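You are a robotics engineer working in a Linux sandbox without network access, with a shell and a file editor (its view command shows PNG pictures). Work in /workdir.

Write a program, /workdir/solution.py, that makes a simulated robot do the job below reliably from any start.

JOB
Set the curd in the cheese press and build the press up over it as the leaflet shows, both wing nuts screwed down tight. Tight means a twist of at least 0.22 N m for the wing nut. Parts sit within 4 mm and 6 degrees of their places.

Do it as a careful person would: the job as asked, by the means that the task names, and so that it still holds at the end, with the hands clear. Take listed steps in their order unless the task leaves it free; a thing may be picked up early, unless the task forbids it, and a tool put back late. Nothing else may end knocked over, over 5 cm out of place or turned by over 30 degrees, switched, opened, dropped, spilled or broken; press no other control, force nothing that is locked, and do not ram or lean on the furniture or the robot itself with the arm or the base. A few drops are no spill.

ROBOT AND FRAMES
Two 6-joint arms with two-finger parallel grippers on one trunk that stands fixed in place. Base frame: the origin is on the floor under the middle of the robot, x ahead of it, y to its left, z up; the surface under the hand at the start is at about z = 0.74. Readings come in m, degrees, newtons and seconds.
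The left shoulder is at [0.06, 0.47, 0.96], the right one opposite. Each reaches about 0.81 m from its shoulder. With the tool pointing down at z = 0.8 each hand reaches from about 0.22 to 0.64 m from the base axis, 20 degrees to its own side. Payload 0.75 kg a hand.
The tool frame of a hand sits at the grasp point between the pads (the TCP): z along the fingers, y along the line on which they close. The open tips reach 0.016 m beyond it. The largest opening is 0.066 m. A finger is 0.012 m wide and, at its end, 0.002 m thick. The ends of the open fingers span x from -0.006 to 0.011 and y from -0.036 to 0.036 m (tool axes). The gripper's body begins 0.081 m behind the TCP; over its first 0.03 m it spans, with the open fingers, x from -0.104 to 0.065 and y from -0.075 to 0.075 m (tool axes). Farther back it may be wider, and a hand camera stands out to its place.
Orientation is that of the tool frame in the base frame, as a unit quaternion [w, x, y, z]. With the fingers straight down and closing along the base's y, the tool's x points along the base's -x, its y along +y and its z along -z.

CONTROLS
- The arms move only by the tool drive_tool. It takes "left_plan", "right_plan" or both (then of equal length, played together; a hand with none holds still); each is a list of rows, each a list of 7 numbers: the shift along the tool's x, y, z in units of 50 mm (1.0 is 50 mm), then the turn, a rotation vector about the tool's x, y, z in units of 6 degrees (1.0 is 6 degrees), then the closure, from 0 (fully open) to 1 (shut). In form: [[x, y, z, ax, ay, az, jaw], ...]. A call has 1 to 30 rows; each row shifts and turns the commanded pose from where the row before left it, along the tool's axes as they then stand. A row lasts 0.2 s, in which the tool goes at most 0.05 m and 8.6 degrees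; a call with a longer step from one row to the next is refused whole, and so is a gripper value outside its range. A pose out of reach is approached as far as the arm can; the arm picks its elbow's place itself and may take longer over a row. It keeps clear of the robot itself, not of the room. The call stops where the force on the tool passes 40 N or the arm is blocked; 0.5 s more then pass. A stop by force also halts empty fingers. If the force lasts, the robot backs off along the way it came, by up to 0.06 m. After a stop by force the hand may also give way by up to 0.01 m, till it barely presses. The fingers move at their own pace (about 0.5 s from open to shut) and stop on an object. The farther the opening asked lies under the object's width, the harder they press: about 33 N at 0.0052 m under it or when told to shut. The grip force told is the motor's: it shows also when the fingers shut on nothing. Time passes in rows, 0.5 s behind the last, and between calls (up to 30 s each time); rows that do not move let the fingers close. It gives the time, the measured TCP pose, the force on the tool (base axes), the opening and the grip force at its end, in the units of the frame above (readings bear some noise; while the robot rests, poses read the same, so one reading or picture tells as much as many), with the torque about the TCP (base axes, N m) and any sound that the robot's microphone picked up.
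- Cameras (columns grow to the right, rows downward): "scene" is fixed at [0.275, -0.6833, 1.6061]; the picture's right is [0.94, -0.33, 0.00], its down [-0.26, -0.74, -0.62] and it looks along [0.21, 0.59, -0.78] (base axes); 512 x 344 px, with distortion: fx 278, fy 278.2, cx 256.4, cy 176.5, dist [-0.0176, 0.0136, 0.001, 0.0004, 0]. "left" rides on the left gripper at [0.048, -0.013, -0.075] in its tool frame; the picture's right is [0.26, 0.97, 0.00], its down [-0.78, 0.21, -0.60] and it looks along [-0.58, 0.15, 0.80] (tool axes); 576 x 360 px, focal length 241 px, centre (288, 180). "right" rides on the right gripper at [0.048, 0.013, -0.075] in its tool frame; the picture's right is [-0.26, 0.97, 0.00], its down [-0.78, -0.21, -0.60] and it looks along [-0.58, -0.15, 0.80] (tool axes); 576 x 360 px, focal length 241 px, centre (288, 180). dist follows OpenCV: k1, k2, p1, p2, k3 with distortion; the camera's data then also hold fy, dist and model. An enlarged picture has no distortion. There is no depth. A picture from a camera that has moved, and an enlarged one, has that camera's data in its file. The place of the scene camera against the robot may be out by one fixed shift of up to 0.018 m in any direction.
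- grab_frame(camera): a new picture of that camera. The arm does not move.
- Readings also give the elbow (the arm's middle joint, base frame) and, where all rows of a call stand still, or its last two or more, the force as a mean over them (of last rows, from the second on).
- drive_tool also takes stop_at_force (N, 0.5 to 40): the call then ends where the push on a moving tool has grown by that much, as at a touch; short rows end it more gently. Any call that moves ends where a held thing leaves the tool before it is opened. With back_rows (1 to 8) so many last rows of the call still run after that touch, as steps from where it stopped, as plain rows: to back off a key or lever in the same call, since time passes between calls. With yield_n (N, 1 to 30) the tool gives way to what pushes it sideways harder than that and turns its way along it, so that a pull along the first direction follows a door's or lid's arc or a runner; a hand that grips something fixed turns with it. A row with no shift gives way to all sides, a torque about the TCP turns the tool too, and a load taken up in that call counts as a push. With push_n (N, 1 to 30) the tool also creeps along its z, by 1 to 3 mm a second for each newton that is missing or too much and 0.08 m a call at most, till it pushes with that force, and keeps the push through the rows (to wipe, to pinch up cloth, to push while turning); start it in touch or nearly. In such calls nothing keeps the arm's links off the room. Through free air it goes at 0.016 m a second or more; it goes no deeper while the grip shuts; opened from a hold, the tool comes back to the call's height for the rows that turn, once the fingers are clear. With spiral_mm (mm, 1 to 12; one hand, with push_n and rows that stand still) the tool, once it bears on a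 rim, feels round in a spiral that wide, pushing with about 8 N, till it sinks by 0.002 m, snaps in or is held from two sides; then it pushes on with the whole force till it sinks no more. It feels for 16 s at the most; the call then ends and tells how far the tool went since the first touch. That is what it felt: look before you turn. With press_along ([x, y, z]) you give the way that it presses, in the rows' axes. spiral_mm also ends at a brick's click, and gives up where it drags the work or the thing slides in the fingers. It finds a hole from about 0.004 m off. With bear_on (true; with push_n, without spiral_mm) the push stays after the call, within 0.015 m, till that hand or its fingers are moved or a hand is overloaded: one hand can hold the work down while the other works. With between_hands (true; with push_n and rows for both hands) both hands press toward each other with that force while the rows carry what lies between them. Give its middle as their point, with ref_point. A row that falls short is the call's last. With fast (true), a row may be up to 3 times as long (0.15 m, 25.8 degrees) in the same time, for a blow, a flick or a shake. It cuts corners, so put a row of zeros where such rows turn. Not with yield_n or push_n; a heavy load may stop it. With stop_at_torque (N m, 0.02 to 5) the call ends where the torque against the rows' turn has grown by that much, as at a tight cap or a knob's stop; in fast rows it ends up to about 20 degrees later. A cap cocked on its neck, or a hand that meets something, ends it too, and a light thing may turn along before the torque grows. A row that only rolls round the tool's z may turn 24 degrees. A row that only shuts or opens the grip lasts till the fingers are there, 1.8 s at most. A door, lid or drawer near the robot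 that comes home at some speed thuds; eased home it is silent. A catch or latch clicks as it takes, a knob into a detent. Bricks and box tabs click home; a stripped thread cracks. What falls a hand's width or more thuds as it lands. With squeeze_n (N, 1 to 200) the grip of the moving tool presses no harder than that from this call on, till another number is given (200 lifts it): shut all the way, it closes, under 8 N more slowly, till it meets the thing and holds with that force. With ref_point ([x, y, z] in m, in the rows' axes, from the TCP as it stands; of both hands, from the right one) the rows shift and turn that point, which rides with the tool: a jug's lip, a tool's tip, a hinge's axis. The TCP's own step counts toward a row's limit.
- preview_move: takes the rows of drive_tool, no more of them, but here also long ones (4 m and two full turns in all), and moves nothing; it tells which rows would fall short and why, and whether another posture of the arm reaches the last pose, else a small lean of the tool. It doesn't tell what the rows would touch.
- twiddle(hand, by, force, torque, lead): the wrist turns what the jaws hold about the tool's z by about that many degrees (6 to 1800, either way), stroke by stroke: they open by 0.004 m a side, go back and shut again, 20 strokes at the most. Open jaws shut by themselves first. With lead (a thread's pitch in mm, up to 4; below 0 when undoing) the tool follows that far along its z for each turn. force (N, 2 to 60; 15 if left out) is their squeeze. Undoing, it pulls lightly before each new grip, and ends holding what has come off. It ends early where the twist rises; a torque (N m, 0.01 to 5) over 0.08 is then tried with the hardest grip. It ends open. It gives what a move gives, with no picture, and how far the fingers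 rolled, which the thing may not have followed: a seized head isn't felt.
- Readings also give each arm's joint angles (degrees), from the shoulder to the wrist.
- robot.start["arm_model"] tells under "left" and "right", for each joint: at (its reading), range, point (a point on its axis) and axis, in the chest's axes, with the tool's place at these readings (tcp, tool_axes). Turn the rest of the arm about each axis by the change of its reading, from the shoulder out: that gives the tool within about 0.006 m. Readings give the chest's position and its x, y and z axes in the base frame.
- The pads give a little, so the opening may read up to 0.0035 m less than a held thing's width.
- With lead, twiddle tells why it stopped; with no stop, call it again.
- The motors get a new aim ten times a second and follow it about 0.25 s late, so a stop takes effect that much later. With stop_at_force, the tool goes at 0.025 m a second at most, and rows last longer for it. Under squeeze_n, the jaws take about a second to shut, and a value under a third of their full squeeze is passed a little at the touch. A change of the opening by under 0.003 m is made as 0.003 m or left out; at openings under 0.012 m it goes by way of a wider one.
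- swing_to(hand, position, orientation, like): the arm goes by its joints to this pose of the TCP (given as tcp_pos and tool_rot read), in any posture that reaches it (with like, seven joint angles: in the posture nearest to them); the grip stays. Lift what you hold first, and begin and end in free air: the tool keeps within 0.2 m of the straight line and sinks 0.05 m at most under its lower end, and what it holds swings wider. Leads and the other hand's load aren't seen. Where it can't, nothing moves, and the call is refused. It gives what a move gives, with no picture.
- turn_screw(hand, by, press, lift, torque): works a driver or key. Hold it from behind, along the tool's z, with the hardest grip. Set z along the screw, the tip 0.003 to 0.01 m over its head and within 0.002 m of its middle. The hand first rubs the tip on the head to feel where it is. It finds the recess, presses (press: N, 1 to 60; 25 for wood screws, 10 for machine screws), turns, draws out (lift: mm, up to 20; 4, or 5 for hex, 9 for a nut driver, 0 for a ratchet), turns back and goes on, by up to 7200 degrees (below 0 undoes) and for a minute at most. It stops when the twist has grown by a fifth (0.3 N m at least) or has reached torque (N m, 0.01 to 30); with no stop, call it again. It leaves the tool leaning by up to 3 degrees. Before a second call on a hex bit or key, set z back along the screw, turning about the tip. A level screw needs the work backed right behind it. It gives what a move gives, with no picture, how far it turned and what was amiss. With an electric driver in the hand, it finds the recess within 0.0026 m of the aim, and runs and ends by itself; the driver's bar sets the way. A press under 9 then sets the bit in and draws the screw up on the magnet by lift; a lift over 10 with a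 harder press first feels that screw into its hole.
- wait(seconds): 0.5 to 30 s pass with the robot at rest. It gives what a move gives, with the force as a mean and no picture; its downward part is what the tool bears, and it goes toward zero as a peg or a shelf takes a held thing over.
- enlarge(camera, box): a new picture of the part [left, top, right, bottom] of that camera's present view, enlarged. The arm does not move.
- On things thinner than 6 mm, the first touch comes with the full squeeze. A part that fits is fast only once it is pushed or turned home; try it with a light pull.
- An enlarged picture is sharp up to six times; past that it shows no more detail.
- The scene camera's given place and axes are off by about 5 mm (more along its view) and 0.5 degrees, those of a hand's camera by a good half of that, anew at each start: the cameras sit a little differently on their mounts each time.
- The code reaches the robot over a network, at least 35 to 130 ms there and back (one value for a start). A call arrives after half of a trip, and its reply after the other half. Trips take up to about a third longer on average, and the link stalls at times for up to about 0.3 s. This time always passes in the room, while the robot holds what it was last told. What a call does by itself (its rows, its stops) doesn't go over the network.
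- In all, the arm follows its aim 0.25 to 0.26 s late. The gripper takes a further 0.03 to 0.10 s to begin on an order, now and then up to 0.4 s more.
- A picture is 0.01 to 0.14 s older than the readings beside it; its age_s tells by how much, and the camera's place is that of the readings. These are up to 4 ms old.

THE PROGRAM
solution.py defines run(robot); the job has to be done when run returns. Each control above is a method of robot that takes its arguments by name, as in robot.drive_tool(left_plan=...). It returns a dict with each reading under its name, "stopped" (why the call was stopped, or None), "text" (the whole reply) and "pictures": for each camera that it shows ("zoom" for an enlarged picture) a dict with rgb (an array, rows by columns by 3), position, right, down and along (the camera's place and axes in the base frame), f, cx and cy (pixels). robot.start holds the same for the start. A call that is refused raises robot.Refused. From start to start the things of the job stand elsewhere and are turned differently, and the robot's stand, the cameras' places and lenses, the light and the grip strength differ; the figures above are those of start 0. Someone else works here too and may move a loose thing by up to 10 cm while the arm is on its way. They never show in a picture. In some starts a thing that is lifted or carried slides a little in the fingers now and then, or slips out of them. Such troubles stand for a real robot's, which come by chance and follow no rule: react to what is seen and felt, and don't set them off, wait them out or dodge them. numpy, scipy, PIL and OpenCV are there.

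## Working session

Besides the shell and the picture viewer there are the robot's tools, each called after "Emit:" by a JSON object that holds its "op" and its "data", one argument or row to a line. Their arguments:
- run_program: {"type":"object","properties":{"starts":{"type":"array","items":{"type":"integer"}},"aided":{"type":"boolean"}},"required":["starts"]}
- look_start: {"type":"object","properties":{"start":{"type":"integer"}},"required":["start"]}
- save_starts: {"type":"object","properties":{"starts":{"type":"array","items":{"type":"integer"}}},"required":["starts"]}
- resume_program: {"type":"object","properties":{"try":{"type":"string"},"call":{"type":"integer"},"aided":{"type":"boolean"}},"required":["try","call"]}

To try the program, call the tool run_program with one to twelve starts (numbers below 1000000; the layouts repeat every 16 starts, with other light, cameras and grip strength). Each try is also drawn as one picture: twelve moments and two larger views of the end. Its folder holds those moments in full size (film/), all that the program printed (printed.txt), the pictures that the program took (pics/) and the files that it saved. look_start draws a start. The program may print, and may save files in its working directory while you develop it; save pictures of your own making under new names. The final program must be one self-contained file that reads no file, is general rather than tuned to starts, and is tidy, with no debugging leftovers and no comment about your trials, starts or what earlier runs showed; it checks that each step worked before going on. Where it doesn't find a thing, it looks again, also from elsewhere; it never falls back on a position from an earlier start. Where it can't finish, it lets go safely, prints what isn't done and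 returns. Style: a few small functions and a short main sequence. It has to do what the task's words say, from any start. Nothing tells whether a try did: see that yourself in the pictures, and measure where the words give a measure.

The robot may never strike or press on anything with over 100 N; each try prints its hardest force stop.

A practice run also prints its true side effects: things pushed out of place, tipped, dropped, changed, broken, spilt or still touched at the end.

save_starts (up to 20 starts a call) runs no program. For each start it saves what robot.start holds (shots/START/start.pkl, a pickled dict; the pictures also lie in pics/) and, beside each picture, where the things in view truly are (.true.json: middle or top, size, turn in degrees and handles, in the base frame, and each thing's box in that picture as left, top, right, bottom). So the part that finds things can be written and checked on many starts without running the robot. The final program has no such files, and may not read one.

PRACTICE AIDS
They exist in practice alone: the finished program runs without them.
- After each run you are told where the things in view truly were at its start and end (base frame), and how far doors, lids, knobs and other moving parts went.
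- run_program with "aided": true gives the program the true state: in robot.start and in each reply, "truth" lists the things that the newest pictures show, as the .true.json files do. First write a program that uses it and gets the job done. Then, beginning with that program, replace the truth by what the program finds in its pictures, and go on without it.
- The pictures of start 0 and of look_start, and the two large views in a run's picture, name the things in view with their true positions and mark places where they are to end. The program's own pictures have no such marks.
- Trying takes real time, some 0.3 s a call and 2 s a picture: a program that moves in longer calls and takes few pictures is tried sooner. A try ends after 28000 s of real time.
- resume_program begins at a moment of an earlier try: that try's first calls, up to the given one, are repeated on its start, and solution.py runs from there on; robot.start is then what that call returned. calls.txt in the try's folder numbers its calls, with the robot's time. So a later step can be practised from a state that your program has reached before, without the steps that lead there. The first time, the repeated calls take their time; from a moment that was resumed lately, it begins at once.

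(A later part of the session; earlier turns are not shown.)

```bash
cd /workdir && cat src/d_kin.py src/e_arm.py src/f_cal.py src/g_plan.py
```

```text
# ---------------------------------------------------------------- the arms' kinematics (joint angles in degrees)

SHOULDERS = {"left": np.array([0.06, 0.47, 0.96]), "right": np.array([0.06, -0.47, 0.96])}
UPPER_ARM, FOREARM, HAND = 0.3058, 0.3, 0.1997
JOINTS = [(Z, 0), (Y, UPPER_ARM), (Y, FOREARM), (Z, 0), (Y, 0), (Z, HAND)]


def turns(axis, degrees):
    """Rotation matrices about one axis for an array of angles."""
    across, angles = np.cross(np.eye(3), axis), np.radians(degrees)[..., None, None]
    return np.eye(3) + np.sin(angles) * across + (1 - np.cos(angles)) * across @ across


def links(shoulder, angles):
    """The pose at the end of each link, for one set of angles or an array of them. The last is the tool's."""
    pose, poses = np.tile(shift(*shoulder), (*np.shape(angles)[:-1], 1, 1)), []
    for (axis, reach), angle in zip(JOINTS, np.moveaxis(angles, -1, 0)):
        pose = pose.copy()
        pose[..., :3, :3] = pose[..., :3, :3] @ turns(axis, angle)
        pose[..., :3, 3] += reach * pose[..., :3, 2]
        poses.append(pose)
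    return poses


def angles_for(shoulder, poses):
    """The joint angles that give tool poses, elbow up. Out of reach, the arm is stretched toward them."""
    wrist = poses[..., :3, 3] - HAND * poses[..., :3, 2] - shoulder
    span = np.clip(length(wrist), 0.05, UPPER_ARM + FOREARM)
    waist = np.degrees(np.arctan2(wrist[..., 1], wrist[..., 0]))
    elbow = np.arccos(np.clip((span ** 2 - UPPER_ARM ** 2 - FOREARM ** 2) / (2 * UPPER_ARM * FOREARM), -1, 1))
    lean = (np.arctan2(length(wrist[..., :2]), wrist[..., 2])
            - np.arctan2(FOREARM * np.sin(elbow), UPPER_ARM + FOREARM * np.cos(elbow)))
    rest = np.swapaxes(turns(Z, waist) @ turns(Y, np.degrees(lean + elbow)), -1, -2) @ poses[..., :3, :3]
    roll, spin = np.arctan2(rest[..., 1, 2], rest[..., 0, 2]), np.arctan2(rest[..., 2, 1], -rest[..., 2, 0])
    pitch = np.arccos(np.clip(rest[..., 2, 2], -1, 1))
    return np.stack([waist, *np.degrees([lean, elbow, roll, pitch, spin])], -1)


# ---------------------------------------------------------------- an arm

# What sets the true hand apart from its readings: offsets of the six joints (degrees), a shift of the shoulder,
# and a step of the camera on its mount.
FLAW_SPREAD = np.r_[1.5, 1.5, 1.5, 3, 3, 3, 3 * MM, 3 * MM, 1 * MM, [5 * MM] * 3, [0.25] * 3]


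def play(angles):
    """How far each joint trails its aim, through friction."""
    return np.array([0.3, 0.45 + 0.4 * abs(math.sin(math.radians(angles[1]))), 0.38, 0.08, 0.15, 0.15])


def in_steps(shoulder, corners, stride):
    """Joint angles along straight lines between the corners, so close that the tool goes a stride (m) at most."""
    path = []
    for start, end in zip(corners, corners[1:]):
        poses = links(shoulder, np.linspace(start, end, 9))[-1]
        spins = Rotation.from_matrix(poses[1:, :3, :3] @ np.swapaxes(poses[:-1, :3, :3], 1, 2)).magnitude()
        count = 8 * max(length(np.diff(poses[:, :3, 3], axis=0)).max() / stride, np.degrees(spins).max() / min(300 * stride + 2, 7 + 30 * stride))
        path.extend(np.linspace(start, end, int(count) + 2)[1:])


class Arm:
    """One arm with its gripper and camera. Poses and angles are true ones, unless they are called readings."""

    def __init__(self, robot, side):
        self.robot, self.side, self.flaws, self.sightings = robot, side, 0 * FLAW_SPREAD, []
        self.closure, self.load, self.sag, self.floor = 0.0, None, np.zeros(6), TABLE
        self.rest = shift(*SHOULDERS[side]) @ turn(Z, -75 * np.sign(SHOULDERS[side][1])) @ shift(0.21, 0, 0.14) @ turn(Y, 180)
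        self.read(robot.start)
        self.aim = self.readings

    def read(self, reply):
        pose = shift(*reply[self.side + "_tcp_pos"])
        pose[:3, :3] = Rotation.from_quat(np.roll(reply[self.side + "_tool_rot"], -1)).as_matrix()
        self.readings, self.opening = angles_for(SHOULDERS[self.side], pose), reply[self.side + "_opening"]
        self.force, self.torque = (np.array(reply[self.side + name]) for name in ("_force", "_torque"))
        self.reply = reply
        if self.load:
            self.load[0].pose = self.pose @ self.load[1]

    @property
    def shoulder(self):
        return SHOULDERS[self.side] + self.flaws[6:9]

    @property
    def angles(self):
        return self.readings + self.flaws[:6]

    @property
    def pose(self):
        return links(self.shoulder, self.angles)[-1]

    def body(self):
        poses = links(self.shoulder, self.angles)
        return [Thing("hand", poses[5], PALM + fingers(self.opening) + knuckles(self.opening)),
                *(Thing("limb", pose, [Tube(45, -300, 0)]) for pose in poses[1:3])]

    def camera(self, readings, flaws):
        tool = links(SHOULDERS[self.side] + flaws[6:9], readings + flaws[:6])[-1]
        return tool @ nudged(camera_mount(self.side), flaws[9:])

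    def send(self, orders, **options):
        """Plays rows, each given as joint readings to aim at and a closure. Tells whether nothing stopped the arm."""
        for first in range(0, len(orders), 30):
            rows = []
            for aim, self.closure in orders[first:first + 30]:
                before, after = links(self.shoulder, np.array([self.aim, aim]))[-1]
                step = step_between(np.eye(4), inverse(before) @ after).round(7)
                rows.append([float(value) for value in (*step[:3] / 0.05, *step[3:] / 6, self.closure)])
                self.aim = aim
            self.read(self.robot.drive_tool(**{self.side + "_plan": rows}, **options))
            if self.reply["stopped"]:
                self.aim = self.readings
                if self.load and "left the tool" in self.reply["stopped"]:
                    thing, self.load = self.load[0], None
                    raise lost(thing, "slipped out of the fingers")
                return False
        return True

    def drive(self, corners, stride, learn=0.6, **options):
        """Goes through the corners (joint angles), each joint's aim leading it by its play.
        Of what it misses them by, it takes a share for the arm's sag; in touch with things that share is to be 0."""
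        corners = np.array(corners) - self.flaws[:6]
        corners[:, 2] = np.maximum(corners[:, 2], 11)
        aims, reached, ways = [self.aim], self.readings, np.zeros(6)
        for wanted in in_steps(self.shoulder, [self.readings, *corners], stride):
            moves = abs(wanted - reached) > 0.06
            ways, reached = np.where(moves, np.sign(wanted - reached), ways), np.where(moves, wanted, reached)
            aims.append(reached + ways * play(reached) - self.sag)
        aims = [aim for pair in zip(aims, aims[1:]) for aim in in_steps(self.shoulder, pair, 0.048)]
        done = self.send([(aim, self.closure) for aim in aims], **options)
        if done:
            self.sag = np.clip(self.sag + learn * (self.readings - reached), -3, 3)
        return done

    def glide(self, poses, stride=0.01, **options):
        """Goes in straight lines from where the tool is through the poses."""
        path = []
        for start, end in zip([self.pose, *poses], poses):
            step = step_between(start, end)
            count = int(max(length(step[:3]) / stride, length(step[3:]) / 4)) + 1
            path += [nudged(start, step * part / count) for part in range(1, count + 1)]
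        corners = angles_for(self.shoulder, np.array(path))
        if abs(np.diff(corners, axis=0, prepend=[self.angles])).max() > 40 or corners[:, 2].min() < 3:
            raise Trouble(f"the {self.side} arm cannot go straight there")
        return self.drive(corners, 0.02, **options)

    def settle(self, pose, within=1.2 * MM):
        """Brings the tool to the pose in free air, most exactly in the level."""
        for learn in (0.5, 0.4, 0.3, 0.25, 0.2, 0.2):
            self.glide([pose], 0.006, learn=learn)
            if length(step_between(self.pose, pose) * [1, 1, 0.3, 0.4 * MM, 0.4 * MM, 0.4 * MM]) < within:
                break

    def grip(self, opening, **options):
        self.closure = 1 - min(opening / 0.066, 1)
        self.read(self.robot.drive_tool(**{self.side + "_plan": [[0] * 6 + [self.closure]] * 2}, **options))

    def view(self, points):
        """A picture, enlarged round the points."""
        view = enlarged(self.robot, self.side, self.camera(self.readings, self.flaws), FOCAL, FRAME, points)
        view.screens = [Thing("hand", self.pose, fingers(self.opening) + knuckles(self.opening))]
        return view


# ---------------------------------------------------------------- measuring the arms' flaws

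def sight_base(view, guess, doubt):
    """The base's pose in one view, if the guess is up to doubt (degrees) off; also its knowledge and match."""
    starts = [start for spin, rise in itertools.product(np.linspace(-doubt, doubt, 5), (-3, 0, 3))
              for start in slide(PLATE, shift(0, 0, rise * doubt * MM) @ guess @ turn(Z, spin), view, view.focal * doubt / 40, 2)]
    spread, fits = spread_of(5 * doubt, 5 * doubt, doubt, doubt), []
    for _, pose in best(starts, 4):
        pose, _ = refine(PLATE, pose, [view], spread, guess, (8, 6, 4, 3, 2))
        pose, knowledge = refine(BASE, pose, [view], spread, guess, (8, 6, 5, 4, 3, 2, 2))
        fits.append((match(BASE, pose, [view]), pose, knowledge))
    return best(fits)[0]


def sight_fingers(view, tool, opening):
    """The tool's pose as the fingers show it in one view; also its knowledge and match."""
    solids, view.screens = fingers(opening), [Thing("hand", tool, knuckles(opening))]
    ray = unit(place_of(tool) - view.eye)
    starts = [slide(solids, shift(*ray * depth) @ tool, view, view.focal / 9)[0] for depth in np.arange(-12, 13, 2) * MM]
    fits = [refine(solids, pose, [view], spread_of(5, 5, 0.4, 0.4), tool) for _, pose in best(starts, 3)]
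    return best([(match(solids, pose, [view]), pose, knowledge) for pose, knowledge in fits])[0]


def note_sighting(arm, view, pose, knowledge, of_base):
    doubt = np.linalg.inv(knowledge + np.eye(6)) + spread_of(0.3, 0.3, 0.1, 0.1) ** 2
    arm.sightings.append((of_base, arm.readings, view.camera, pose, np.linalg.cholesky(np.linalg.inv(doubt)).T))


def calibrate(arms, base):
    """Finds the arms' flaws and the base's pose that explain all sightings best. Gives the pose."""
    def unpack(values):
        return (values[3:].reshape(len(arms), -1) * FLAW_SPREAD,
                shift(*place_of(base)[:2] + 0.1 * values[:2], TABLE) @ turn(Z, heading(base) + 30 * values[2]))

    def misfits(values):
        flaws, pose = unpack(values)
        for arm, own in zip(arms, flaws):
            cameras = arm.camera(np.array([sighting[1] for sighting in arm.sightings]).reshape(-1, 6), own)
            for (of_base, _, believed, seen, weight), camera in zip(arm.sightings, cameras):
                relative = inverse(camera) @ pose if of_base else inverse(nudged(camera_mount(arm.side), own[9:]))
                yield weight @ step_between(seen, believed @ relative)

    fit = optimize.least_squares(lambda values: np.concatenate([values, *misfits(values)]),
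                                 np.zeros(3 + len(arms) * len(FLAW_SPREAD)), loss="soft_l1", ftol=1e-4)
    flaws, pose = unpack(fit.x)
    for arm, own in zip(arms, flaws):
        arm.flaws = own
    return pose


# ---------------------------------------------------------------- the scene, and ways through it

STAND = Thing("stand", np.eye(4), [box((-400, 178), (-700, 700), (0, 835)), *(Tube(85, 835, 1000, at=(60, y)) for y in (-470, 470))])
TABLE_END, BACK, LIFT, REGRIP = 0.635, 0.05, 0.035, 3


def arm_balls(arm, angles, openings, load=None):
    """For some postures: middles and radii of balls that fill the hand, the forearm and the hand's load."""
    balls, poses = hand_balls(arm.side), links(arm.shoulder, angles)
    if load:
        points = apply(load[1], outer_points(load[0].kind))
        balls = np.r_[balls, np.c_[points, np.zeros((len(points), 2))]]
    hand = balls[:, :3] + np.reshape(openings, (-1, 1, 1)) * balls[:, 4:] * Y
    hand = hand @ np.swapaxes(poses[5][:, :3, :3], 1, 2) + poses[5][:, None, :3, 3]
    forearm = poses[2][:, None, :3, 3] - np.linspace(0, FOREARM, 7)[:, None] * poses[2][:, None, :3, 2]
    return np.concatenate([hand, forearm], 1), np.r_[balls[:, 3], [38 * MM] * 7]


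def gaps(middles, radii, things):
    """For each set of balls, the least distance to the things, the robot's stand and the table's ends (0.05 m at most)."""
    gap = np.minimum(TABLE_END - abs(middles[..., 1]) - radii, 0.05)
    for thing in [STAND, *things]:
        local = apply(inverse(thing.pose), middles)
        low, high = bounds(thing.solids)
        near = ((local > low - 0.09) & (local < high + 0.09)).all(-1)
        for solid in thing.solids if near.any() else ():
            gap[near] = np.minimum(gap[near], solid.distance(local[near]) - np.broadcast_to(radii, gap.shape)[near])
    return gap.min(-1)


def strain(angles):
    """How awkward postures are: 0 for easy ones, infinite for those that will not do."""
    _, shoulder, elbow, roll, pitch, spin = np.moveaxis(angles, -1, 0)
    room = np.stack([shoulder + 60, 79 - shoulder, elbow - 14, 155 - elbow, 110 - abs(roll), pitch - 12, 122 - pitch,
                     168 - abs(spin)], -1)
    return np.where(room.min(-1) > 0, (np.maximum(1 - room / 15, 0) ** 2).sum(-1) + (abs(roll) + abs(spin) / 3) / 300, np.inf)


def room(arm, angles, things):
    """For some postures: how far the arm and its load keep from the things and the arm's floor."""
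    middles, radii = arm_balls(arm, angles, arm.opening, arm.load)
    things = without(things, arm.load and arm.load[0])
    return np.minimum(gaps(middles, radii, things), (middles[..., 2] - radii).min(-1) - arm.floor)


def route(arm, goal, things, margin):
    """Corners (joint angles) of a way to the goal that keeps the margin wherever its ends allow, or None."""
    def clear(start, end):
        path = in_steps(arm.shoulder, [start, end], 0.012)
        away = length(links(arm.shoulder, path)[-1][:, None, :3, 3] - ends[:, :3, 3])
        return (room(arm, path, things) > np.minimum((room_at_ends - 3 * MM + 0.15 * away).min(1), margin)).all()

    ends = links(arm.shoulder, np.array([arm.angles, goal]))[-1]
    room_at_ends = room(arm, np.array([arm.angles, goal]), things)
    shifts = [*np.outer(np.arange(0.04, 0.33, 0.04), Z), *CHANCE.uniform((-0.15, -0.15, 0), (0.1, 0.15, 0.35), (40, 3))]
    stops = angles_for(arm.shoulder, np.array([arm.rest, *(shift(*by) @ end for end in ends for by in shifts)]))
    stops[:, 2] = np.maximum(stops[:, 2], 16)
    stops = np.r_[stops, (stops[0] + stops[1::3]) / 2]
    stops = np.r_[[arm.angles, goal], stops[np.isfinite(strain(stops)) & (room(arm, stops, things) > margin)]]
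    costs, checked = length((stops[:, None] - stops) * [1, 1, 0.7, 0.3, 0.3, 0.1]) + 5, set()
    for _ in range(250):
        before, way = csgraph.dijkstra(costs, indices=0, return_predecessors=True)[1], [1]
        while way[0] > 0:
            way.insert(0, before[way[0]])
        if way[0] < 0:
            break
        blocked = next((leg for leg in zip(way, way[1:]) if leg not in checked and not clear(*stops[list(leg)])), None)
        if blocked is None:
            return stops[way[1:]]
        checked.update(itertools.takewhile(lambda leg: leg != blocked, zip(way, way[1:])))
        costs[blocked] = np.inf
    return None


# ---------------------------------------------------------------- grips

# The tool's pose in a part's frame, the part's width between the fingers, the opening to come with, and a drawback.
Grip = collections.namedtuple("Grip", "pose width opening drawback")


def leaning(point, depth, width, most, drawback=0.0, frame=np.eye(4)):
    """Grips that shut along the frame's y on a point that lies depth behind the tips (mm), at leans up to the most."""
    return [Grip(shift(*np.array(point) * MM) @ frame @ turn(Y, 180 + lean) @ shift(-3.7 * MM, 0, (depth - 16) * MM),
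                 width * MM, (width + 12) * MM, drawback + (lean / 45) ** 2) for lean in range(-most, most + 1, 10)]


GRIPS = {"dish": leaning((0, 68.2, 16), 8, 3.7, 50),
         "hoop": leaning((0, 47, 65), 9, 4, 50),
         "follower": leaning((0, 0, 22), 6, 20, 40),
         "block": leaning((0, 0, 35), 9, 43, 60),
         "bar": [grip for x in (-50, -25, 0, 25, 50) for skew in (0, -10, 10)
                 for grip in leaning((x, 0, 10.5), 6, 34, 10 if skew else 50, abs(x) / 100 + abs(skew) / 5, turn(X, skew))],
         "spring": leaning((0, 0, 28), 7, 18, 90),
         "washer": [*leaning((0, 0, 1.5), 4, 26, 60), *leaning((0, 0, 1.5), 1.5, 26, 30, 1.5)],
         "nut": [*leaning((0, 0, 15.5), 4, 41, 140), *leaning((0, 0, 15.5), 1.5, 41, 140, 2),
                 *(grip for spin in (90, -90) for grip in leaning((5.5, 0, 5.5), 3.5, 11, 50, 2, turn(Y, 90) @ turn(Z, spin)))]}


SPRING_FLIP = shift(0, 0, 40 * MM) @ turn(X, 180)


def look_alikes(kind, pose):
    """The poses in which a part fills the same space. On its way down a rod, a nut may be turned any way."""
    fixed = kind == "bar" or kind == "nut" and pose[2, 3] < TABLE + 0.19
    spins = [turn(Z, angle) for angle in range(0, 360, 180 if fixed else 15)]
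    flips = [np.eye(4)] + [SPRING_FLIP] * (kind == "spring")
    return np.array([pose @ flip @ spin for flip in flips for spin in spins])


def tool_costs(arm, tools, openings, back, rise, things):
    """How awkward tool poses are, if the hand needs room to come from back along its axis and to go up by rise."""
    angles = angles_for(arm.shoulder, np.array([tools, *(tools @ shift(0, 0, -back * part) for part in (0.5, 1)),
                                                *(shift(0, 0, rise * part) @ tools for part in (0.5, 1))]))
    costs = strain(angles).max(0) + np.where((np.ptp(angles, axis=0).max(-1) < 70) & (abs(tools[..., 2, 1]) < 0.6), 0, np.inf)
    fit = np.isfinite(costs)
    if fit.any():
        middles, radii = arm_balls(arm, angles[:, fit].reshape(-1, 6), np.tile(np.broadcast_to(openings, fit.shape)[fit], len(angles)))
        gap = gaps(middles, radii, things).reshape(len(angles), -1).min(0)
        above = (middles[..., 2] - radii).min(-1)[:len(gap)] - TABLE
        costs[fit] += np.where((gap > 0.5 * MM) & (above > -1.5 * MM), 2 * np.exp(-abs(gap) / (5 * MM)), np.inf)
        costs[fit] += np.maximum(1 - above / MM, 0) + 5 * tools[fit][:, 2, 1] ** 2
    return costs


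def holding_costs(arm, kind, pose, back, rise, things, grips):
    """For each grip and each way to hold a part with it at the pose: how awkward that is, and the tool's pose."""
    tools = look_alikes(kind, pose) @ np.array([grip.pose for grip in grips])[:, None]
    return tool_costs(arm, tools, [[grip.opening] for grip in grips], back, rise, things), tools


def resting_places(kind, things):
    """Poses on free spots of the table, where a part can be gripped anew."""
    spots = np.array(list(itertools.product(np.arange(0.24, 0.58, 0.02), np.arange(-0.5, 0.51, 0.02), [TABLE])))
    stances = [turn(Z, yaw) for yaw in range(0, 180, 30 if kind in ("bar", "nut") else 180)]
    stances += [lying(kind, yaw) for yaw in range(0, 360, 45) if kind in ("nut", "spring")]
    places = []
    for stance in stances:
        points = spots[:, None] + apply(stance, outer_points(kind)[::1 + len(outer_points(kind)) // 40])
        free = spots[(gaps(points, 0, things) > 25 * MM) & (points[..., 0].min(1) > 0.22)]
        for home in [(0.3, 0), (0.36, -0.3), (0.36, 0.3), (0.3, 0), (0.3, 0), (0.5, -0.45)] * (1 if len(stances) > 1 else 3):
            if len(free):
                places.append(shift(*free[length(free[:, :2] - home).argmin()]) @ stance)
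                free = free[length(free[:, :2] - places[-1][:2, 3]) > 0.06]
    return places


def lift_for(thing, things):
    """How far a part has to go straight up to be free of the press."""
    rises, press = np.arange(LIFT, 0.2, 0.01), [other for other in without(things, thing) if other.fitted]
    return rises[np.argmax(gaps(apply(thing.pose, outer_points(thing.kind)) + rises[:, None, None] * Z, 0, press) > 0.015)]


def costs_at(arms, kind, pose, back, rise, things):
    """For each arm and grip: how awkward it is to hold a part at the pose."""
    return np.concatenate([holding_costs(arm, kind, pose, back, rise, things, GRIPS[kind])[0].min(1) for arm in arms])


def next_move(arms, thing, goal, rise, things):
    """The first of the easiest moves that bring a part to the goal: the arm, its grip and the stopover, if there is one."""
    kind, grips, others = thing.kind, GRIPS[thing.kind], without(things, thing)
    drawbacks = np.tile([grip.drawback for grip in grips], len(arms))
    askew = np.tile([np.inf if abs(grip.pose[2, 1]) > 0.01 else 0 for grip in grips], len(arms))
    first = costs_at(arms, kind, thing.pose, BACK, lift_for(thing, things), things)
    places, costs = [goal], [costs_at(arms, kind, goal, 0, rise, others) + askew]
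    if (first + drawbacks + costs[0]).min() > REGRIP + 2:
        places += resting_places(kind, others)
        costs += [costs_at(arms, kind, pose, BACK, LIFT, others) for pose in places[1:]]
    costs, to_go = np.array(costs), np.r_[0, np.full(len(places) - 1, np.inf)]
    for _ in range(3):
        to_go[1:] = (costs[1:] + drawbacks + (costs + to_go[:, None]).min(0)).min(1) + REGRIP
    totals = first + drawbacks + costs + to_go[:, None]
    if not np.isfinite(totals.min()):
        return None
    place, choice = np.unravel_index(totals.argmin(), totals.shape)
    return arms[choice // len(grips)], grips[choice % len(grips)], places[place] if place else None
```

```bash
cd /workdir && cat src/h_move.py src/h_survey.py
```

```text
# ---------------------------------------------------------------- moving and looking

class Bench:
    """The arms and all that is known to stand on the table."""

    def __init__(self, robot):
        self.robot, self.arms, self.things, self.base = robot, [Arm(robot, side) for side in SHOULDERS], [], None

    def other(self, arm):
        return self.arms[1 - self.arms.index(arm)]

    def around(self, arm):
        return self.things + self.other(arm).body()

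    def all(self, kind):
        return [thing for thing in self.things if thing.kind == kind]

    def keep_above(self, height):
        """Has the arms travel above whatever may stand unseen, up to this height over the table."""
        for arm in self.arms:
            arm.floor = TABLE + height

    def move_press(self, pose):
        """Notes a new pose of the base, and so of all that is fitted to it."""
        motion = on_table(pose) @ inverse(self.base.pose)
        for thing in self.things:
            if thing.fitted:
                thing.pose = motion @ thing.pose


def on_table(pose):
    return shift(*place_of(pose)[:2], TABLE) @ turn(Z, heading(pose))


def travel(bench, arm, poses):
    """Takes the tool to the first of the poses that has a clear way, the slower the narrower that is. Gives that pose."""
    for pose, margin in itertools.product(poses, (0.03, 0.017, 0.009)):
        way = route(arm, angles_for(arm.shoulder, pose), bench.around(arm), margin)
        if way is not None:
            if not arm.drive(np.repeat(way, 2, axis=0), 1.2 * margin):
                raise Trouble(f"the {arm.side} arm was stopped on its way")
            return pose
    raise Trouble(f"the {arm.side} arm found no clear way")


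def raise_hand(arm, rise):
    arm.drive(angles_for(arm.shoulder, np.array([shift(0, 0, part) @ arm.pose for part in np.linspace(0, rise, 6)[1:]])), 0.02)


def park(bench, arm):
    if length(place_of(arm.rest - arm.pose)) > 0.03:
        travel(bench, arm, [arm.rest])


def go(bench, arm, poses):
    """Travels when the other arm has made room."""
    park(bench, bench.other(arm))
    return travel(bench, arm, poses)


def vantages(arm, points, things, distances, slopes, count):
    """Tool poses, unlike each other, from which the camera sees most of the points past the things.
    It looks down on them from within the given distances and slopes (degrees)."""
    tries = 4000
    slope, compass = np.radians(CHANCE.uniform((slopes[0], 0), (slopes[1], 360), (tries, 2))).T
    along = -np.c_[np.cos(slope) * np.cos(compass), np.cos(slope) * np.sin(compass), np.sin(slope)]
    right, away = unit(np.cross(along, CHANCE.normal(size=(tries, 3)))), CHANCE.uniform(*distances, tries)
    cameras = np.tile(np.eye(4), (tries, 1, 1))
    cameras[:, :3] = np.stack([right, np.cross(along, right), along, points.mean(0) - along * away[:, None]], -1)
    tools = cameras @ inverse(camera_mount(arm.side) @ turn(X, 14))
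    angles = angles_for(arm.shoulder, tools)
    costs, chosen = strain(angles) + 2 * away + np.maximum(abs(angles[:, 0]) - 50, 0) / 15, []
    fit = np.flatnonzero(np.isfinite(costs))
    if len(fit):
        covered = screened(things, np.tile(points, (len(fit), 1)), np.repeat(cameras[fit, :3, 3], len(points), 0), MM)
        costs[fit] += np.where(room(arm, angles[fit], things) > 0.04, 6 * covered.reshape(len(fit), -1).mean(1), np.inf)
    while len(chosen) < count and np.isfinite(costs.min()):
        chosen.append(costs.argmin())
        costs += np.exp(-length((angles - angles[chosen[-1]]) / 120) ** 2) + 4 * np.exp(-2 * length(along - along[chosen[-1]]) ** 2)
    return tools[chosen]


def nearest_arm(bench, point):
    return min(bench.arms, key=lambda arm: length(arm.shoulder - point))


def look(bench, arm, points):
    """An enlarged view of the points."""
    view = arm.view(points)
    view.screens += [STAND, *bench.around(arm)]
    return view


def views_of(bench, *things, margin=0.02):
    """Close views of each of the things from two sides. The first of them is seen best."""
    first, views = things[0], []
    arm, near = nearest_arm(bench, place_of(first.pose)), 0.16 + 0.5 * length(np.subtract(*bounds(first.solids)))
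    tools = vantages(arm, points_on(first), without(bench.around(arm), first), (near, near + 0.25), (35, 85), 6)
    for side in (1, 0):
        go(bench, arm, tools[side::2])
        views += [look(bench, arm, corners_of(thing, margin)) for thing in things[::-1]]
    return views


# ---------------------------------------------------------------- taking and setting down

def tools_for(bench, arm, thing, pose, back, rise, grip):
    """The easiest tool poses that have a part in the grip at the pose."""
    around = bench.things if pose is thing.pose else without(bench.things, thing)
    (costs,), (tools,) = holding_costs(arm, thing.kind, pose, back, rise, around, [grip])
    return tools[np.argsort(costs)[:min(np.isfinite(costs).sum(), 5)]]


def present_grip(arm):
    return Grip(inverse(arm.load[1]), arm.opening, arm.opening + 0.013, 0)


def carry(bench, arm, pose, depth, rise):
    """Brings the load to rise above a pose or a look-alike of it, in which it can go on down by the depth. Gives that pose."""
    thing, held = arm.load
    tools = tools_for(bench, arm, thing, shift(0, 0, -depth) @ pose, 0, depth + rise, present_grip(arm))
    pose = shift(0, 0, -rise) @ go(bench, arm, shift(0, 0, depth + rise) @ tools) @ held
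    if pose[2, 2] < -0.9:
        pose, thing.pose, arm.load = pose @ SPRING_FLIP, thing.pose @ SPRING_FLIP, (thing, held @ SPRING_FLIP)
    if look_at_load(bench, arm, 1.5, (0, -10, 10)) < 0.25:
        raise Trouble(f"the {thing.kind} is not to be seen in the hand")
    return pose


def take(bench, arm, thing, grip):
    """Grips a part, after a last look at it, and lifts it."""
    lift = lift_for(thing, bench.things)
    tools = tools_for(bench, arm, thing, thing.pose, BACK, lift, grip)
    arm.grip(grip.opening)
    tool = go(bench, arm, tools @ shift(0, 0, -BACK)) @ shift(0, 0, BACK)
    for back in (0.02, 0.012):
        score, pose = locate(thing, [thing.pose], [look(bench, arm, corners_of(thing, 0.012))], spread_of(3, 0.7, 0.5, 4))
        if score < 0.35:
            raise lost(thing)
        if thing.kind not in ("bar", "nut"):
            pose = pose @ turn(Z, -step_between(np.eye(4), inverse(thing.pose) @ pose)[5])
        tool, thing.pose = pose @ inverse(thing.pose) @ tool, pose
        arm.settle(tool @ shift(0, 0, -back), 1.5 * MM)
    arm.glide([tool], 0.006, learn=0)
    off = step_between(np.eye(4), inverse(tool) @ arm.pose) * [1, 0, 1, 0, 1, 0]
    arm.grip(0, squeeze_n=200)
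    if abs(arm.opening - grip.width + 1.5 * MM) > 3.5 * MM:
        let_go(arm, grip.opening, LIFT)
        raise lost(thing, "was missed by the fingers")
    arm.load = thing, inverse(grip.pose @ nudged(np.eye(4), off))
    arm.glide([shift(0, 0, lift + 0.005) @ tool])


def let_go(arm, opening, rise):
    arm.load = None
    arm.grip(opening)
    raise_hand(arm, rise)


def set_down(bench, arm, pose):
    """Puts the load on the table."""
    thing, pose = arm.load[0], carry(bench, arm, pose, 0, LIFT)
    arm.settle(shift(0, 0, 6 * MM) @ pose @ inverse(arm.load[1]), 1.5 * MM)
    arm.glide([pose @ inverse(arm.load[1])], 0.003, learn=0)
    let_go(arm, present_grip(arm).opening, LIFT)
    thing.pose = pose


def look_at_load(bench, arm, slip, swings=(0,)):
    """Measures how the part has shifted (by about slip, in mm), swung or slid down between the fingers. Gives its match."""
    thing, axes, pads = arm.load[0], arm.pose[:3, :3], arm.pose @ shift(0.0037, 0, 0.012)
    shifts, spins = axes * [slip, 0.4, slip] * MM, axes * [1, 5, 1]
    spread = np.block([[shifts, np.cross(np.radians(spins.T), place_of(thing.pose - pads)).T], [0 * spins, spins]])
    guesses = [shift(0, 0, -sunk * slip * MM) @ pads @ turn(Y, swing) @ inverse(pads) @ thing.pose
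               for sunk in (0, 2.5, 5) for swing in swings]
    score, pose = locate(thing, guesses, [look(bench, arm, corners_of(thing, 0.01))], spread)
    if score > 0.25:
        thing.pose, arm.load = pose, (thing, inverse(arm.pose) @ pose)
    return score


# ---------------------------------------------------------------- finding the things

COUNTS = {"board": 1, "dish": 1, "hoop": 1, "follower": 1, "bar": 2, "block": 1, "washer": 2, "spring": 2, "nut": 2}
LEAST_MATCH = collections.defaultdict(lambda: 0.5, base=0.35, leaflet=0.33, board=0.35, spring=0.38, nut=0.36)
SUPPORTS = (0, 8, 16, PLATE_TOP)
TABLE_TOP = np.array([(0.14, -0.64), (0.9, 0.64)])
TILES = np.array([(x, y, TABLE) for y in np.arange(-0.5, 0.51, 0.2) for x in (0.28, 0.46, 0.63)])
TILE = np.array(list(itertools.product((-0.15, 0, 0.15), (-0.15, 0, 0.15), [0.03])))
PARTS_HEIGHT, TALLEST, ATTEMPTS = 0.08, 0.27, 8


def may_rest(thing, things):
    """Whether the thing is clear of the others, and lies on the table or on one of them."""
    points = apply(thing.pose, outer_points(thing.kind))
    underside = points[points[:, 2] < points[:, 2].min() + 3 * MM]
    underside = np.r_[underside, [underside.mean(0)]] - 3 * MM * Z
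    borne = underside[:, 2].min() < TABLE + MM or gaps(underside, 0, things) < MM
    apart = all(length(middle_of(thing) - middle_of(other)) > 12 * MM for other in things)
    return borne and apart and gaps(points, 0, things) > -3.5 * MM


def pick_out(mosaic, kind, things, count):
    """What may be things of the kind, beside the known ones, with their matches: the best first."""
    heights, solids = SUPPORTS if kind in COUNTS and kind != "board" else [0], SHAPES[kind] + MARKS.get(kind, [])
    poses = [pose for height in heights for pose in mosaic.candidates(solids, shift(0, 0, height * MM) @ stances(kind), 150)]
    guesses, found = (Thing(kind, pose) for _, pose in best(poses, len(poses))), []
    for thing in itertools.islice((guess for guess in guesses if may_rest(guess, things)), count):
        shares, views = zip(*best([(view.shows(points_on(thing)).mean(), view) for view in mosaic.views], 4))
        score, thing.pose = locate(thing, [thing.pose], views, spread_of(mosaic.pitch / MM, 1, 3, 5), 2)
        found.append((score * min(shares[0] / 0.7, 1) * may_rest(thing, things), thing))
    return best(found, count)


def examine(bench, thing):
    """Measures a thing from close up, and searches round it in case it lies otherwise. Tells whether it is there."""
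    size = length(np.subtract(*bounds(thing.solids)))
    others = [other for other in without(bench.things, thing) if not (thing.fitted and other.fitted)]
    views = [view.of(thing) for view in views_of(bench, thing, margin=0.02 + 0.05 * size)]
    mosaic = Mosaic(views, corners_of(thing, 0.04 + 0.2 * size), max(1.2 * MM, size / 150))
    fits = [(score, other.pose) for score, other in pick_out(mosaic, thing.kind, others, 5)]
    fits.append(locate(thing, [thing.pose], views, spread_of(4, 2, 5, 6)))
    score, pose = max(fits, key=lambda fit: fit[0] - 3 * max(length(place_of(fit[1] - thing.pose)) - size, 0))
    if score < LEAST_MATCH[thing.kind]:
        return False
    if thing is bench.base:
        bench.move_press(pose if abs(step_between(thing.pose, pose)[5]) < 90 else pose @ turn(Z, 180))
    else:
        thing.pose = pose
    return True


def overviews(bench):
    """Views of the whole table: the scene camera's, then the hands' from high above."""
    picture = bench.robot.grab_frame(camera="scene")["pictures"]["scene"]
    camera, points = np.eye(4), np.array(list(itertools.product((0.25, 0.5, 0.8), (-0.5, 0, 0.3), [TABLE + 0.1])))
    camera[:3] = np.transpose([picture[name] for name in ("right", "down", "along", "position")])
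    view = enlarged(bench.robot, "scene", camera, picture["f"], np.array(picture["rgb"].shape[1::-1]), points)
    view.screens = [STAND, *bench.arms[0].body(), *bench.arms[1].body()]
    yield view
    for arm in 3 * bench.arms:
        go(bench, arm, vantages(arm, points, [], (0.45, 0.7), (40, 85), 3))
        yield look(bench, arm, points)


def spot_leaflet(view):
    """The score and the pose with which the four sides of the leaflet's face best suit a view."""
    face = SHAPES["leaflet"][0].corners[[0, 3, 5, 2]]
    points = np.linspace(face, np.roll(face, 1, 0), 18, axis=1)
    spots = np.array(list(itertools.product(np.arange(0.45, 0.95, 0.008), np.arange(-0.6, 0.6, 0.008), [TABLE])))
    seen = view.shows(view.eye + 0.9 * view.ray(np.stack(np.meshgrid(*map(np.arange, view.size)), -1)), 4).astype(np.float32)
    fits, blur = [], 0.005 * view.focal / length(view.eye - spots.mean(0))
    for stance in (turn(Z, yaw) for yaw in range(-120, -59, 2)):
        pixels = view.project(spots[:, None, None] + apply(stance, points))
        scores = view.agreement(pixels, unit(pixels[:, :, -1:] - pixels[:, :, :1])[..., ::-1] * [1, -1], blur) * sample(seen, pixels)
        scores = np.sqrt(np.maximum(scores.mean(-1), 0)).mean(-1) ** 2
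        fits.append((scores.max(), shift(*spots[scores.argmax()]) @ stance))
    return best(fits)[0]


def find_tall_things(bench):
    """Finds the press's base and the leaflet."""
    for view in overviews(bench):
        bases = [(score, thing.pose) for score, thing in pick_out(Mosaic([view], TABLE_TOP, 5 * MM), "base", [], 12)]
        for kind, fits in (("base", bases), ("leaflet", [spot_leaflet(view)])):
            if not bench.all(kind):
                bench.things += [Thing(kind, on_table(pose)) for score, pose in fits[:1] if score > LEAST_MATCH[kind]]
        if len(bench.things) == 2:
            bench.base = bench.all("base")[0]
            bench.base.fitted = True
            bench.all("leaflet")[0].pose[0, 3] -= 0.025
            return
    raise Trouble("the press's base or the leaflet is not to be found")


def measure_leaflet(bench):
    """Measures the leaflet from close up. Till then it is taken to stand somewhat nearer than it seemed."""
    leaflet = bench.all("leaflet")[0]
    views = [view.of(leaflet) for view in views_of(bench, leaflet, margin=0.06)]
    score, pose = best(map(spot_leaflet, views))[0]
    if score > LEAST_MATCH["leaflet"] and length(place_of(pose - leaflet.pose)) < 0.1:
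        leaflet.pose = on_table(locate(leaflet, [pose], views, spread_of(5, 0.1, 0.01, 1))[1])


def missing(bench):
    return [kind for kind, count in COUNTS.items() if len(bench.all(kind)) < count]


def tile_view(bench, spot):
    arm = nearest_arm(bench, spot)
    go(bench, arm, vantages(arm, spot + TILE, bench.around(arm), (0.3, 0.45), (50, 90), 3))
    return look(bench, arm, spot + TILE)


def survey(bench, *rounds):
    """Looks at rounds of spots on the table until all parts are found, and confirms each find from close up."""
    views, refuted = [], []
    bench.keep_above(PARTS_HEIGHT)
    for spots in filter(len, rounds):
        if not missing(bench):
            break
        views += [tile_view(bench, spot) for spot in spots]
        mosaic = Mosaic(views, TABLE_TOP, 2 * MM)
        for kind in missing(bench):
            fits = [thing for score, thing in pick_out(mosaic, kind, bench.things, 14) if score > 0.75 * LEAST_MATCH[kind]]
            for thing in fits[:6]:
                spot = points_on(thing).mean(0)
                tried = any(kind == other and length(spot - place) < 0.015 for other, place in refuted)
                if kind in missing(bench) and not tried and may_rest(thing, bench.things):
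                    if examine(bench, thing) and may_rest(thing, bench.things):
                        bench.things.append(thing)
                        for view in views:
                            view.screens.append(thing)
                    else:
                        refuted.append((kind, spot))
    if missing(bench):
        raise Trouble(f"a {missing(bench)[0]} is not to be found")
    bench.keep_above(0)


def measure_arm(bench, arm):
    """Calibrates an arm and its camera on its own fingers and on the press's base."""
    base, count = bench.base, 0
    for opening in (0.04, 0.05, 0.066):
        arm.grip(opening)
        view = arm.view(apply(arm.pose, np.array(list(itertools.product((-15, 15), (-50, 50), (-10, 30)))) * MM))
        score, pose, knowledge = sight_fingers(view, arm.pose, arm.opening)
        if score > 0.35:
            note_sighting(arm, view, pose, knowledge, False)
    for tool in vantages(arm, points_on(base), bench.around(arm), (0.27, 0.45), (35, 85), 16):
        if count < 10:
            go(bench, arm, [tool, arm.pose])
            view = look(bench, arm, corners_of(base, 0.04 if count < 2 else 0.01)).of(base)
            score, pose, knowledge = sight_base(view, base.pose, 7 if count < 3 else 3)
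            if score > 0.48:
                note_sighting(arm, view, pose, knowledge, True)
                base.pose, count = calibrate([other for other in bench.arms if other.sightings], base.pose), count + 1
    if count < 5:
        raise Trouble(f"the {arm.side} camera does not find the base")
```

```bash
cd /workdir && cat src/i_fit.py src/j_nuts.py src/z_main.py
```

```text
# ---------------------------------------------------------------- building the press

# A part's place on the base (mm): along the rods' line, the height of its foot, how much higher that may be,
# and the height at which it meets its guide. The rods thicken at the ledge, where parts may catch.
Step = collections.namedtuple("Step", "kind x foot slack entry guide")
STEPS = [Step("dish", 0, 26, 3, 35, "base"), Step("hoop", 0, 30, 2.5, 35, "dish"), Step("follower", 0, 78, 4, 105, "hoop"),
         Step("block", 0, 92, 4, 110, "follower"), Step("bar", 0, 137, 8, ROD_TOP, "base"),
         *(Step("spring", x, 155, 8, ROD_TOP, "base") for x in (ROD_X, -ROD_X)), Step("bar", 0, 195, 6, ROD_TOP, "base"),
         *(Step("washer", x, 213, 6, ROD_TOP, "base") for x in (ROD_X, -ROD_X)),
         *(Step("nut", x, 223, 4, ROD_TOP, "base") for x in (ROD_X, -ROD_X))]
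HOVER, PECK, LEDGE = 20, 7, 206
LEEWAY = np.array([1.5 * MM, 1.5 * MM, 0, 0, 0, 0.8])


def at_height(bench, step, height):
    """The part's pose on its way to its place, with its foot at the height (mm)."""
    spot = apply(bench.all(step.guide)[0].pose, step.x * MM * X)
    return shift(*spot[:2], TABLE + height * MM) @ turn(Z, heading(bench.base.pose))


def safely_in(step):
    """The height (mm) from which a part finds its place by itself."""
    return max(step.foot, min(step.entry, LEDGE) - PECK)


def foot_height(thing):
    """How high (mm) the highest point of an upright part's foot is."""
    low, high = bounds(thing.solids)
    middle = (low + high) / 2
    return (apply(thing.pose, middle)[2] - middle[2] + length(thing.pose[2, :2] * high[:2]) - TABLE) / MM


def peepholes(bench, arm, points):
    """Tool poses near the present one from which the camera looks down on the points past the load, the best first."""
    (thing, held), across = arm.load, (0, -0.02, 0.02, -0.04, 0.04, -0.07, 0.07)
    poses = np.array([shift(*by) @ arm.pose for by in itertools.product(across, across, (0, 0.02, 0.045))])
    angles = angles_for(arm.shoulder, poses)
    costs = 0.2 * strain(angles) + np.where(room(arm, angles, bench.things) > 0.01, 0, np.inf)
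    costs += 6 * length(poses[:, :3, 3] - place_of(arm.pose))
    for index, pose in enumerate(poses):
        camera = pose @ camera_mount(arm.side)
        eye, local = place_of(camera), apply(inverse(camera), points)
        seen = (abs(FOCAL * local[:, :2]) < 0.45 * FRAME * local[:, 2:]).all(1)
        seen &= ~hidden(thing.solids, pose @ held, points, eye, 3 * MM) & ~hidden(fingers(arm.opening), pose, points, eye, 3 * MM)
        costs[index] -= 3 * seen.mean() + unit(eye - points.mean(0))[2]
    return poses[np.argsort(costs)[:min(np.isfinite(costs).sum(), 3)]]


def find_mouth(bench, arm, step):
    """Brings the load over its guide and looks at that. Gives the part's pose where it is to meet the guide."""
    thing, guide = arm.load[0], bench.all(step.guide)[0]
    mouth = carry(bench, arm, at_height(bench, step, step.entry), (step.entry - safely_in(step)) * MM, HOVER * MM)
    points = apply(guide.pose, outer_points(guide.kind))
    points = points[gaps(points[:, None], 0, [Thing(thing.kind, mouth)]) < 0.022]
    points = points[gaps(points[:, None], 0, without(without(bench.things, guide), thing)) > 0]
    go(bench, arm, peepholes(bench, arm, points))
    view = look(bench, arm, np.r_[points + 8 * MM, points - 8 * MM])
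    score, pose = locate(guide, [guide.pose], [view], spread_of(2, 0.5, 0.01, 0.01 if step.x else 0.3))
    if score < 0.25:
        raise Trouble(f"the {guide.kind} is not where it was")
    mouth = pose @ inverse(guide.pose) @ mouth
    go(bench, arm, [shift(0, 0, HOVER * MM) @ mouth @ inverse(arm.load[1])])
    look_at_load(bench, arm, 1)
    return mouth


def seat(bench, arm, step, mouth):
    """Works the load down its guide, pecking where it catches, as far as the hand has room."""
    def tool_at(height):
        return nudged(shift(0, 0, (height - step.entry) * MM) @ mouth, lead + stray) @ inverse(arm.load[1])

    thing, lead, height = arm.load[0], np.zeros(6), step.entry + 4
    for peck in range(30):
        stray = CHANCE.normal(0, min(0.07 * peck, 0.6) * LEEWAY)
        if height > step.entry:
            arm.settle(tool_at(height))
        else:
            arm.glide([tool_at(height)], 0.003, learn=0)
        target = height
        while height < target + PECK - 2:
            target = max(min(height, step.entry) - PECK, step.foot - 3)
            if height < safely_in(step) + 3 and np.isinf(tool_costs(arm, tool_at(target)[None], present_grip(arm).opening, 0, 0, without(bench.things, thing))):
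                return
            if not arm.glide([tool_at(target)], 0.003, learn=0):
                raise Trouble(f"the {thing.kind} is stuck")
            look_at_load(bench, arm, 0.5)
            height, off = foot_height(thing), step_between(mouth, thing.pose) * (LEEWAY > 0)
            if height < step.foot + step.slack + 0.1 * peck:
                return
            if height < step.entry - 4:
                mouth = nudged(mouth, off - np.clip(off, -LEEWAY, LEEWAY))
        lead, height = np.clip(lead - 0.4 * (off - stray), -LEEWAY, LEEWAY), height + 4
    raise Trouble(f"the {thing.kind} did not go in")


def sight_on_press(bench, thing, guesses):
    """Measures the press anew, and a part on it."""
    views, before = views_of(bench, thing, bench.base), bench.base.pose
    score, pose = locate(bench.base, [before], views[::2], spread_of(3, 1, 0.01, 1.5))
    if score < 0.25:
        raise Trouble("the base is not where it was")
    score, seen = locate(thing, pose @ inverse(before) @ guesses, views[1::2], spread_of(1.5, 2, 2, 6))
    bench.move_press(pose)
    if score < 0.3:
        raise lost(thing, "is not to be seen on the press")
    thing.pose = on_table(pose) @ inverse(pose) @ seen


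def check_seat(bench, thing, step):
    """Makes sure that a part that has been let go sits in its place."""
    heights = np.r_[np.arange(step.foot, foot_height(thing) + 5, 8), foot_height(thing)]
    over = at_height(bench, step, 0) @ turn(Z, heading(thing.pose) - heading(bench.base.pose))
    thing.pose = shift(0, 0, step.foot * MM) @ over
    sight_on_press(bench, thing, np.array([shift(0, 0, height * MM) @ over for height in heights]))
    off = place_of(thing.pose - at_height(bench, step, step.foot))
    if foot_height(thing) > step.foot + step.slack + 0.5 or length(off[:2]) > 4 * MM:
        raise Trouble(f"the {thing.kind} does not sit in its place")
    thing.pose = shift(*off[:2], step.foot * MM) @ at_height(bench, step, 0) @ turn(Z, heading(thing.pose) - heading(bench.base.pose))
    thing.fitted = True


def plan_step(bench, step):
    """The part to take for a step, the arm and the grip for it, and where to put it first; None if into its place."""
    goal, across = at_height(bench, step, safely_in(step)), at_height(bench, step._replace(x=-step.x), safely_in(step))
    loose = [thing for thing in bench.all(step.kind) if not thing.fitted]
    for thing in sorted(loose, key=lambda thing: length(place_of(thing.pose - goal)) - 0.9 * length(place_of(thing.pose - across))):
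        move = next_move(bench.arms, thing, goal, (step.entry - safely_in(step) + HOVER) * MM, bench.things)
        if move:
            return thing, *move
    raise Trouble(f"no hand can take a {step.kind} to its place")


def fit_part(bench, step):
    """Takes a part to its place on the press, by way of the table if the grip has to change."""
    for _ in range(5):
        thing, arm, grip, stopover = plan_step(bench, step)
        take(bench, arm, thing, grip)
        if stopover is None:
            mouth = find_mouth(bench, arm, step)
            try:
                seat(bench, arm, step, mouth)
            except Trouble:
                if arm.load:
                    raise
            thing.lost = False
            let_go(arm, grip.opening, max(step.entry + HOVER - foot_height(thing), HOVER) * MM)
            return check_seat(bench, thing, step)
        set_down(bench, arm, stopover)
        if not examine(bench, thing):
            raise lost(thing)
    raise Trouble(f"the {step.kind} does not come to lie so that it can be taken to its place")


# ---------------------------------------------------------------- screwing the nuts down

# The half-open fingers push the wings round like a pin spanner. The twist read includes up to 0.2 N m of friction.
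SPANNER, CLEAR_OF_WINGS, WING_LEAD, STROKE_END, TWIST_READ = 0.024, 0.056, 31, 120, 0.7


def bearing(arm, point):
    x, y, _ = point - arm.shoulder
    return math.degrees(math.atan2(y, x))


def spanner_pose(arm, foot, lean, spin):
    """The tool's pose with its fingertips on either side of a nut's hub."""
    return (shift(*foot + 16 * MM * Z) @ turn(Z, bearing(arm, foot)) @ turn(Y, 180 - lean) @ turn(Z, spin)
            @ shift(-2.7 * MM, 0, -7 * MM))


def spanner_arm(arms, foot):
    """The arm that reaches a nut with the least lean, and that lean; None if none does."""
    for lean, arm in itertools.product((0, 4, 8, 12, 15), arms):
        if angles_for(arm.shoulder, spanner_pose(arm, foot, lean, 0))[2] > 28:
            return arm, lean
    return None


def look_at_nut(bench, arm, nut):
    view = look(bench, arm, corners_of(nut, 0.01)).of(bench.base)
    score, pose = locate(nut, [nut.pose @ turn(Z, angle) for angle in (0, -15, 15)], [view], spread_of(1, 1.5, 0.3, 8))
    if score < 0.3:
        raise Trouble("a nut is not to be seen on its rod")
    nut.pose = shift(*place_of(pose)) @ turn(Z, heading(pose))


def twist_home(arm):
    """Leans on the wings a little harder each time. Tells whether the nut stood the whole twist."""
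    for lead in (1, 1.3, 1.6, 1.6, 1.9, 1.9, 2.2, 2.2):
        arm.drive([arm.angles + [0, 0, 0, 0, 0, lead]], 0.02, learn=0)
        if arm.torque[2] > TWIST_READ:
            return True
    return False


def stroke(arm, nut, lean):
    """Turns a nut by up to half a turn. Tells whether it has come tight."""
    foot = place_of(nut.pose)
    start = (bearing(arm, foot) - heading(nut.pose) - 70 + 160) % 180 - 160
    poses = np.array([spanner_pose(arm, foot, lean, spin) for spin in np.linspace(start, STROKE_END, 16)])
    arm.drive(angles_for(arm.shoulder, poses[:1]), 0.03)
    arm.settle(poses[0], 1.2 * MM)
    arm.grip(SPANNER)
    tight = not arm.glide(poses[1:], learn=0, stop_at_torque=0.15) and twist_home(arm)
    nut.pose = shift(*foot) @ turn(Z, bearing(arm, foot) - arm.angles[5] - WING_LEAD)
    arm.drive([arm.angles - [0, 0, 0, 0, 0, 12]], 0.02, learn=0)
    arm.grip(CLEAR_OF_WINGS)
    return tight


def screw_down(bench, nut):
    """Turns a nut until it is tight."""
    sight_on_press(bench, nut, np.array([nut.pose @ turn(Z, angle) for angle in range(0, 180, 20)]))
    reach = spanner_arm(bench.arms, place_of(nut.pose))
    if not reach:
        raise Trouble("a nut is out of reach")
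    arm, lean = reach
    arm.grip(CLEAR_OF_WINGS)
    go(bench, arm, [shift(0, 0, 0.03) @ spanner_pose(arm, place_of(nut.pose), lean, spin) for spin in (0, -90, 90)])
    look_at_nut(bench, arm, nut)
    for _ in range(30):
        tight = stroke(arm, nut, lean)
        look_at_nut(bench, arm, nut)
        if tight and foot_height(nut) < 219:
            return raise_hand(arm, LIFT)
    raise Trouble("a nut did not go down tight")


# ---------------------------------------------------------------- the job

def put_aside(bench, arm):
    """Frees a hand: what it holds goes onto the table, and it withdraws."""
    if arm.load:
        thing = arm.load[0]
        raise_hand(arm, lift_for(thing, bench.things))
        for pose in resting_places(thing.kind, without(bench.things, thing)):
            if len(tools_for(bench, arm, thing, pose, 0, LIFT, present_grip(arm))):
                set_down(bench, arm, pose)
                thing.lost = not examine(bench, thing)
                return
        raise Trouble(f"there is no room to put the {thing.kind} down")
    if length(place_of(arm.rest - arm.pose)) > 0.03:
        raise_hand(arm, max(min(TABLE + TALLEST + 0.04 - place_of(arm.pose)[2], 0.1), 0))


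def recover(bench):
    """Frees the hands, measures the press again and looks for the parts that have gone astray, nearby first."""
    for arm in bench.arms:
        put_aside(bench, arm)
    spots = [place_of(thing.pose) * [1, 1, 0] + TABLE * Z for thing in bench.things if thing.lost and not thing.fitted]
    bench.things = [thing for thing in bench.things if thing.fitted or not thing.lost]
    bench.keep_above(PARTS_HEIGHT)
    if not examine(bench, bench.base):
        raise Trouble("the base is not where it was")
    nearby = [tile for tile in TILES if any(length(tile - spot) < 0.2 for spot in spots)]
    survey(bench, 2 * spots, nearby, TILES, TILES)


def persist(bench, action, *arguments):
    """Does something, and after each mishap takes stock and tries again."""
    for attempt in range(ATTEMPTS):
        try:
            if attempt:
                recover(bench)
            return action(bench, *arguments)
        except Trouble:
            if attempt == ATTEMPTS - 1:
                raise


def take_stock(bench):
    """Measures the arms and finds everything on the table."""
    bench.keep_above(TALLEST)
    for arm in bench.arms:
        raise_hand(arm, max(TABLE + TALLEST + 0.05 - place_of(arm.pose)[2], 0))
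    for arm in bench.arms:
        park(bench, arm)
    find_tall_things(bench)
    bench.keep_above(PARTS_HEIGHT)
    for arm in bench.arms:
        measure_arm(bench, arm)
    measure_leaflet(bench)
    persist(bench, survey, TILES, TILES)


def run(robot):
    bench, doing = Bench(robot), "finding the parts"
    try:
        take_stock(bench)
        for step in STEPS:
            doing = f"fitting a {step.kind}"
            persist(bench, fit_part, step)
        doing = "screwing the nuts down"
        for nut in 2 * bench.all("nut"):
            persist(bench, screw_down, nut)
    except (Trouble, robot.Refused) as trouble:
        print(f"Not done from {doing} on: {trouble}.")
    for arm in bench.arms:
        try:
            put_aside(bench, arm)
            park(bench, arm)
        except (Trouble, robot.Refused) as trouble:
            print(f"The {arm.side} hand could not withdraw: {trouble}.")
```

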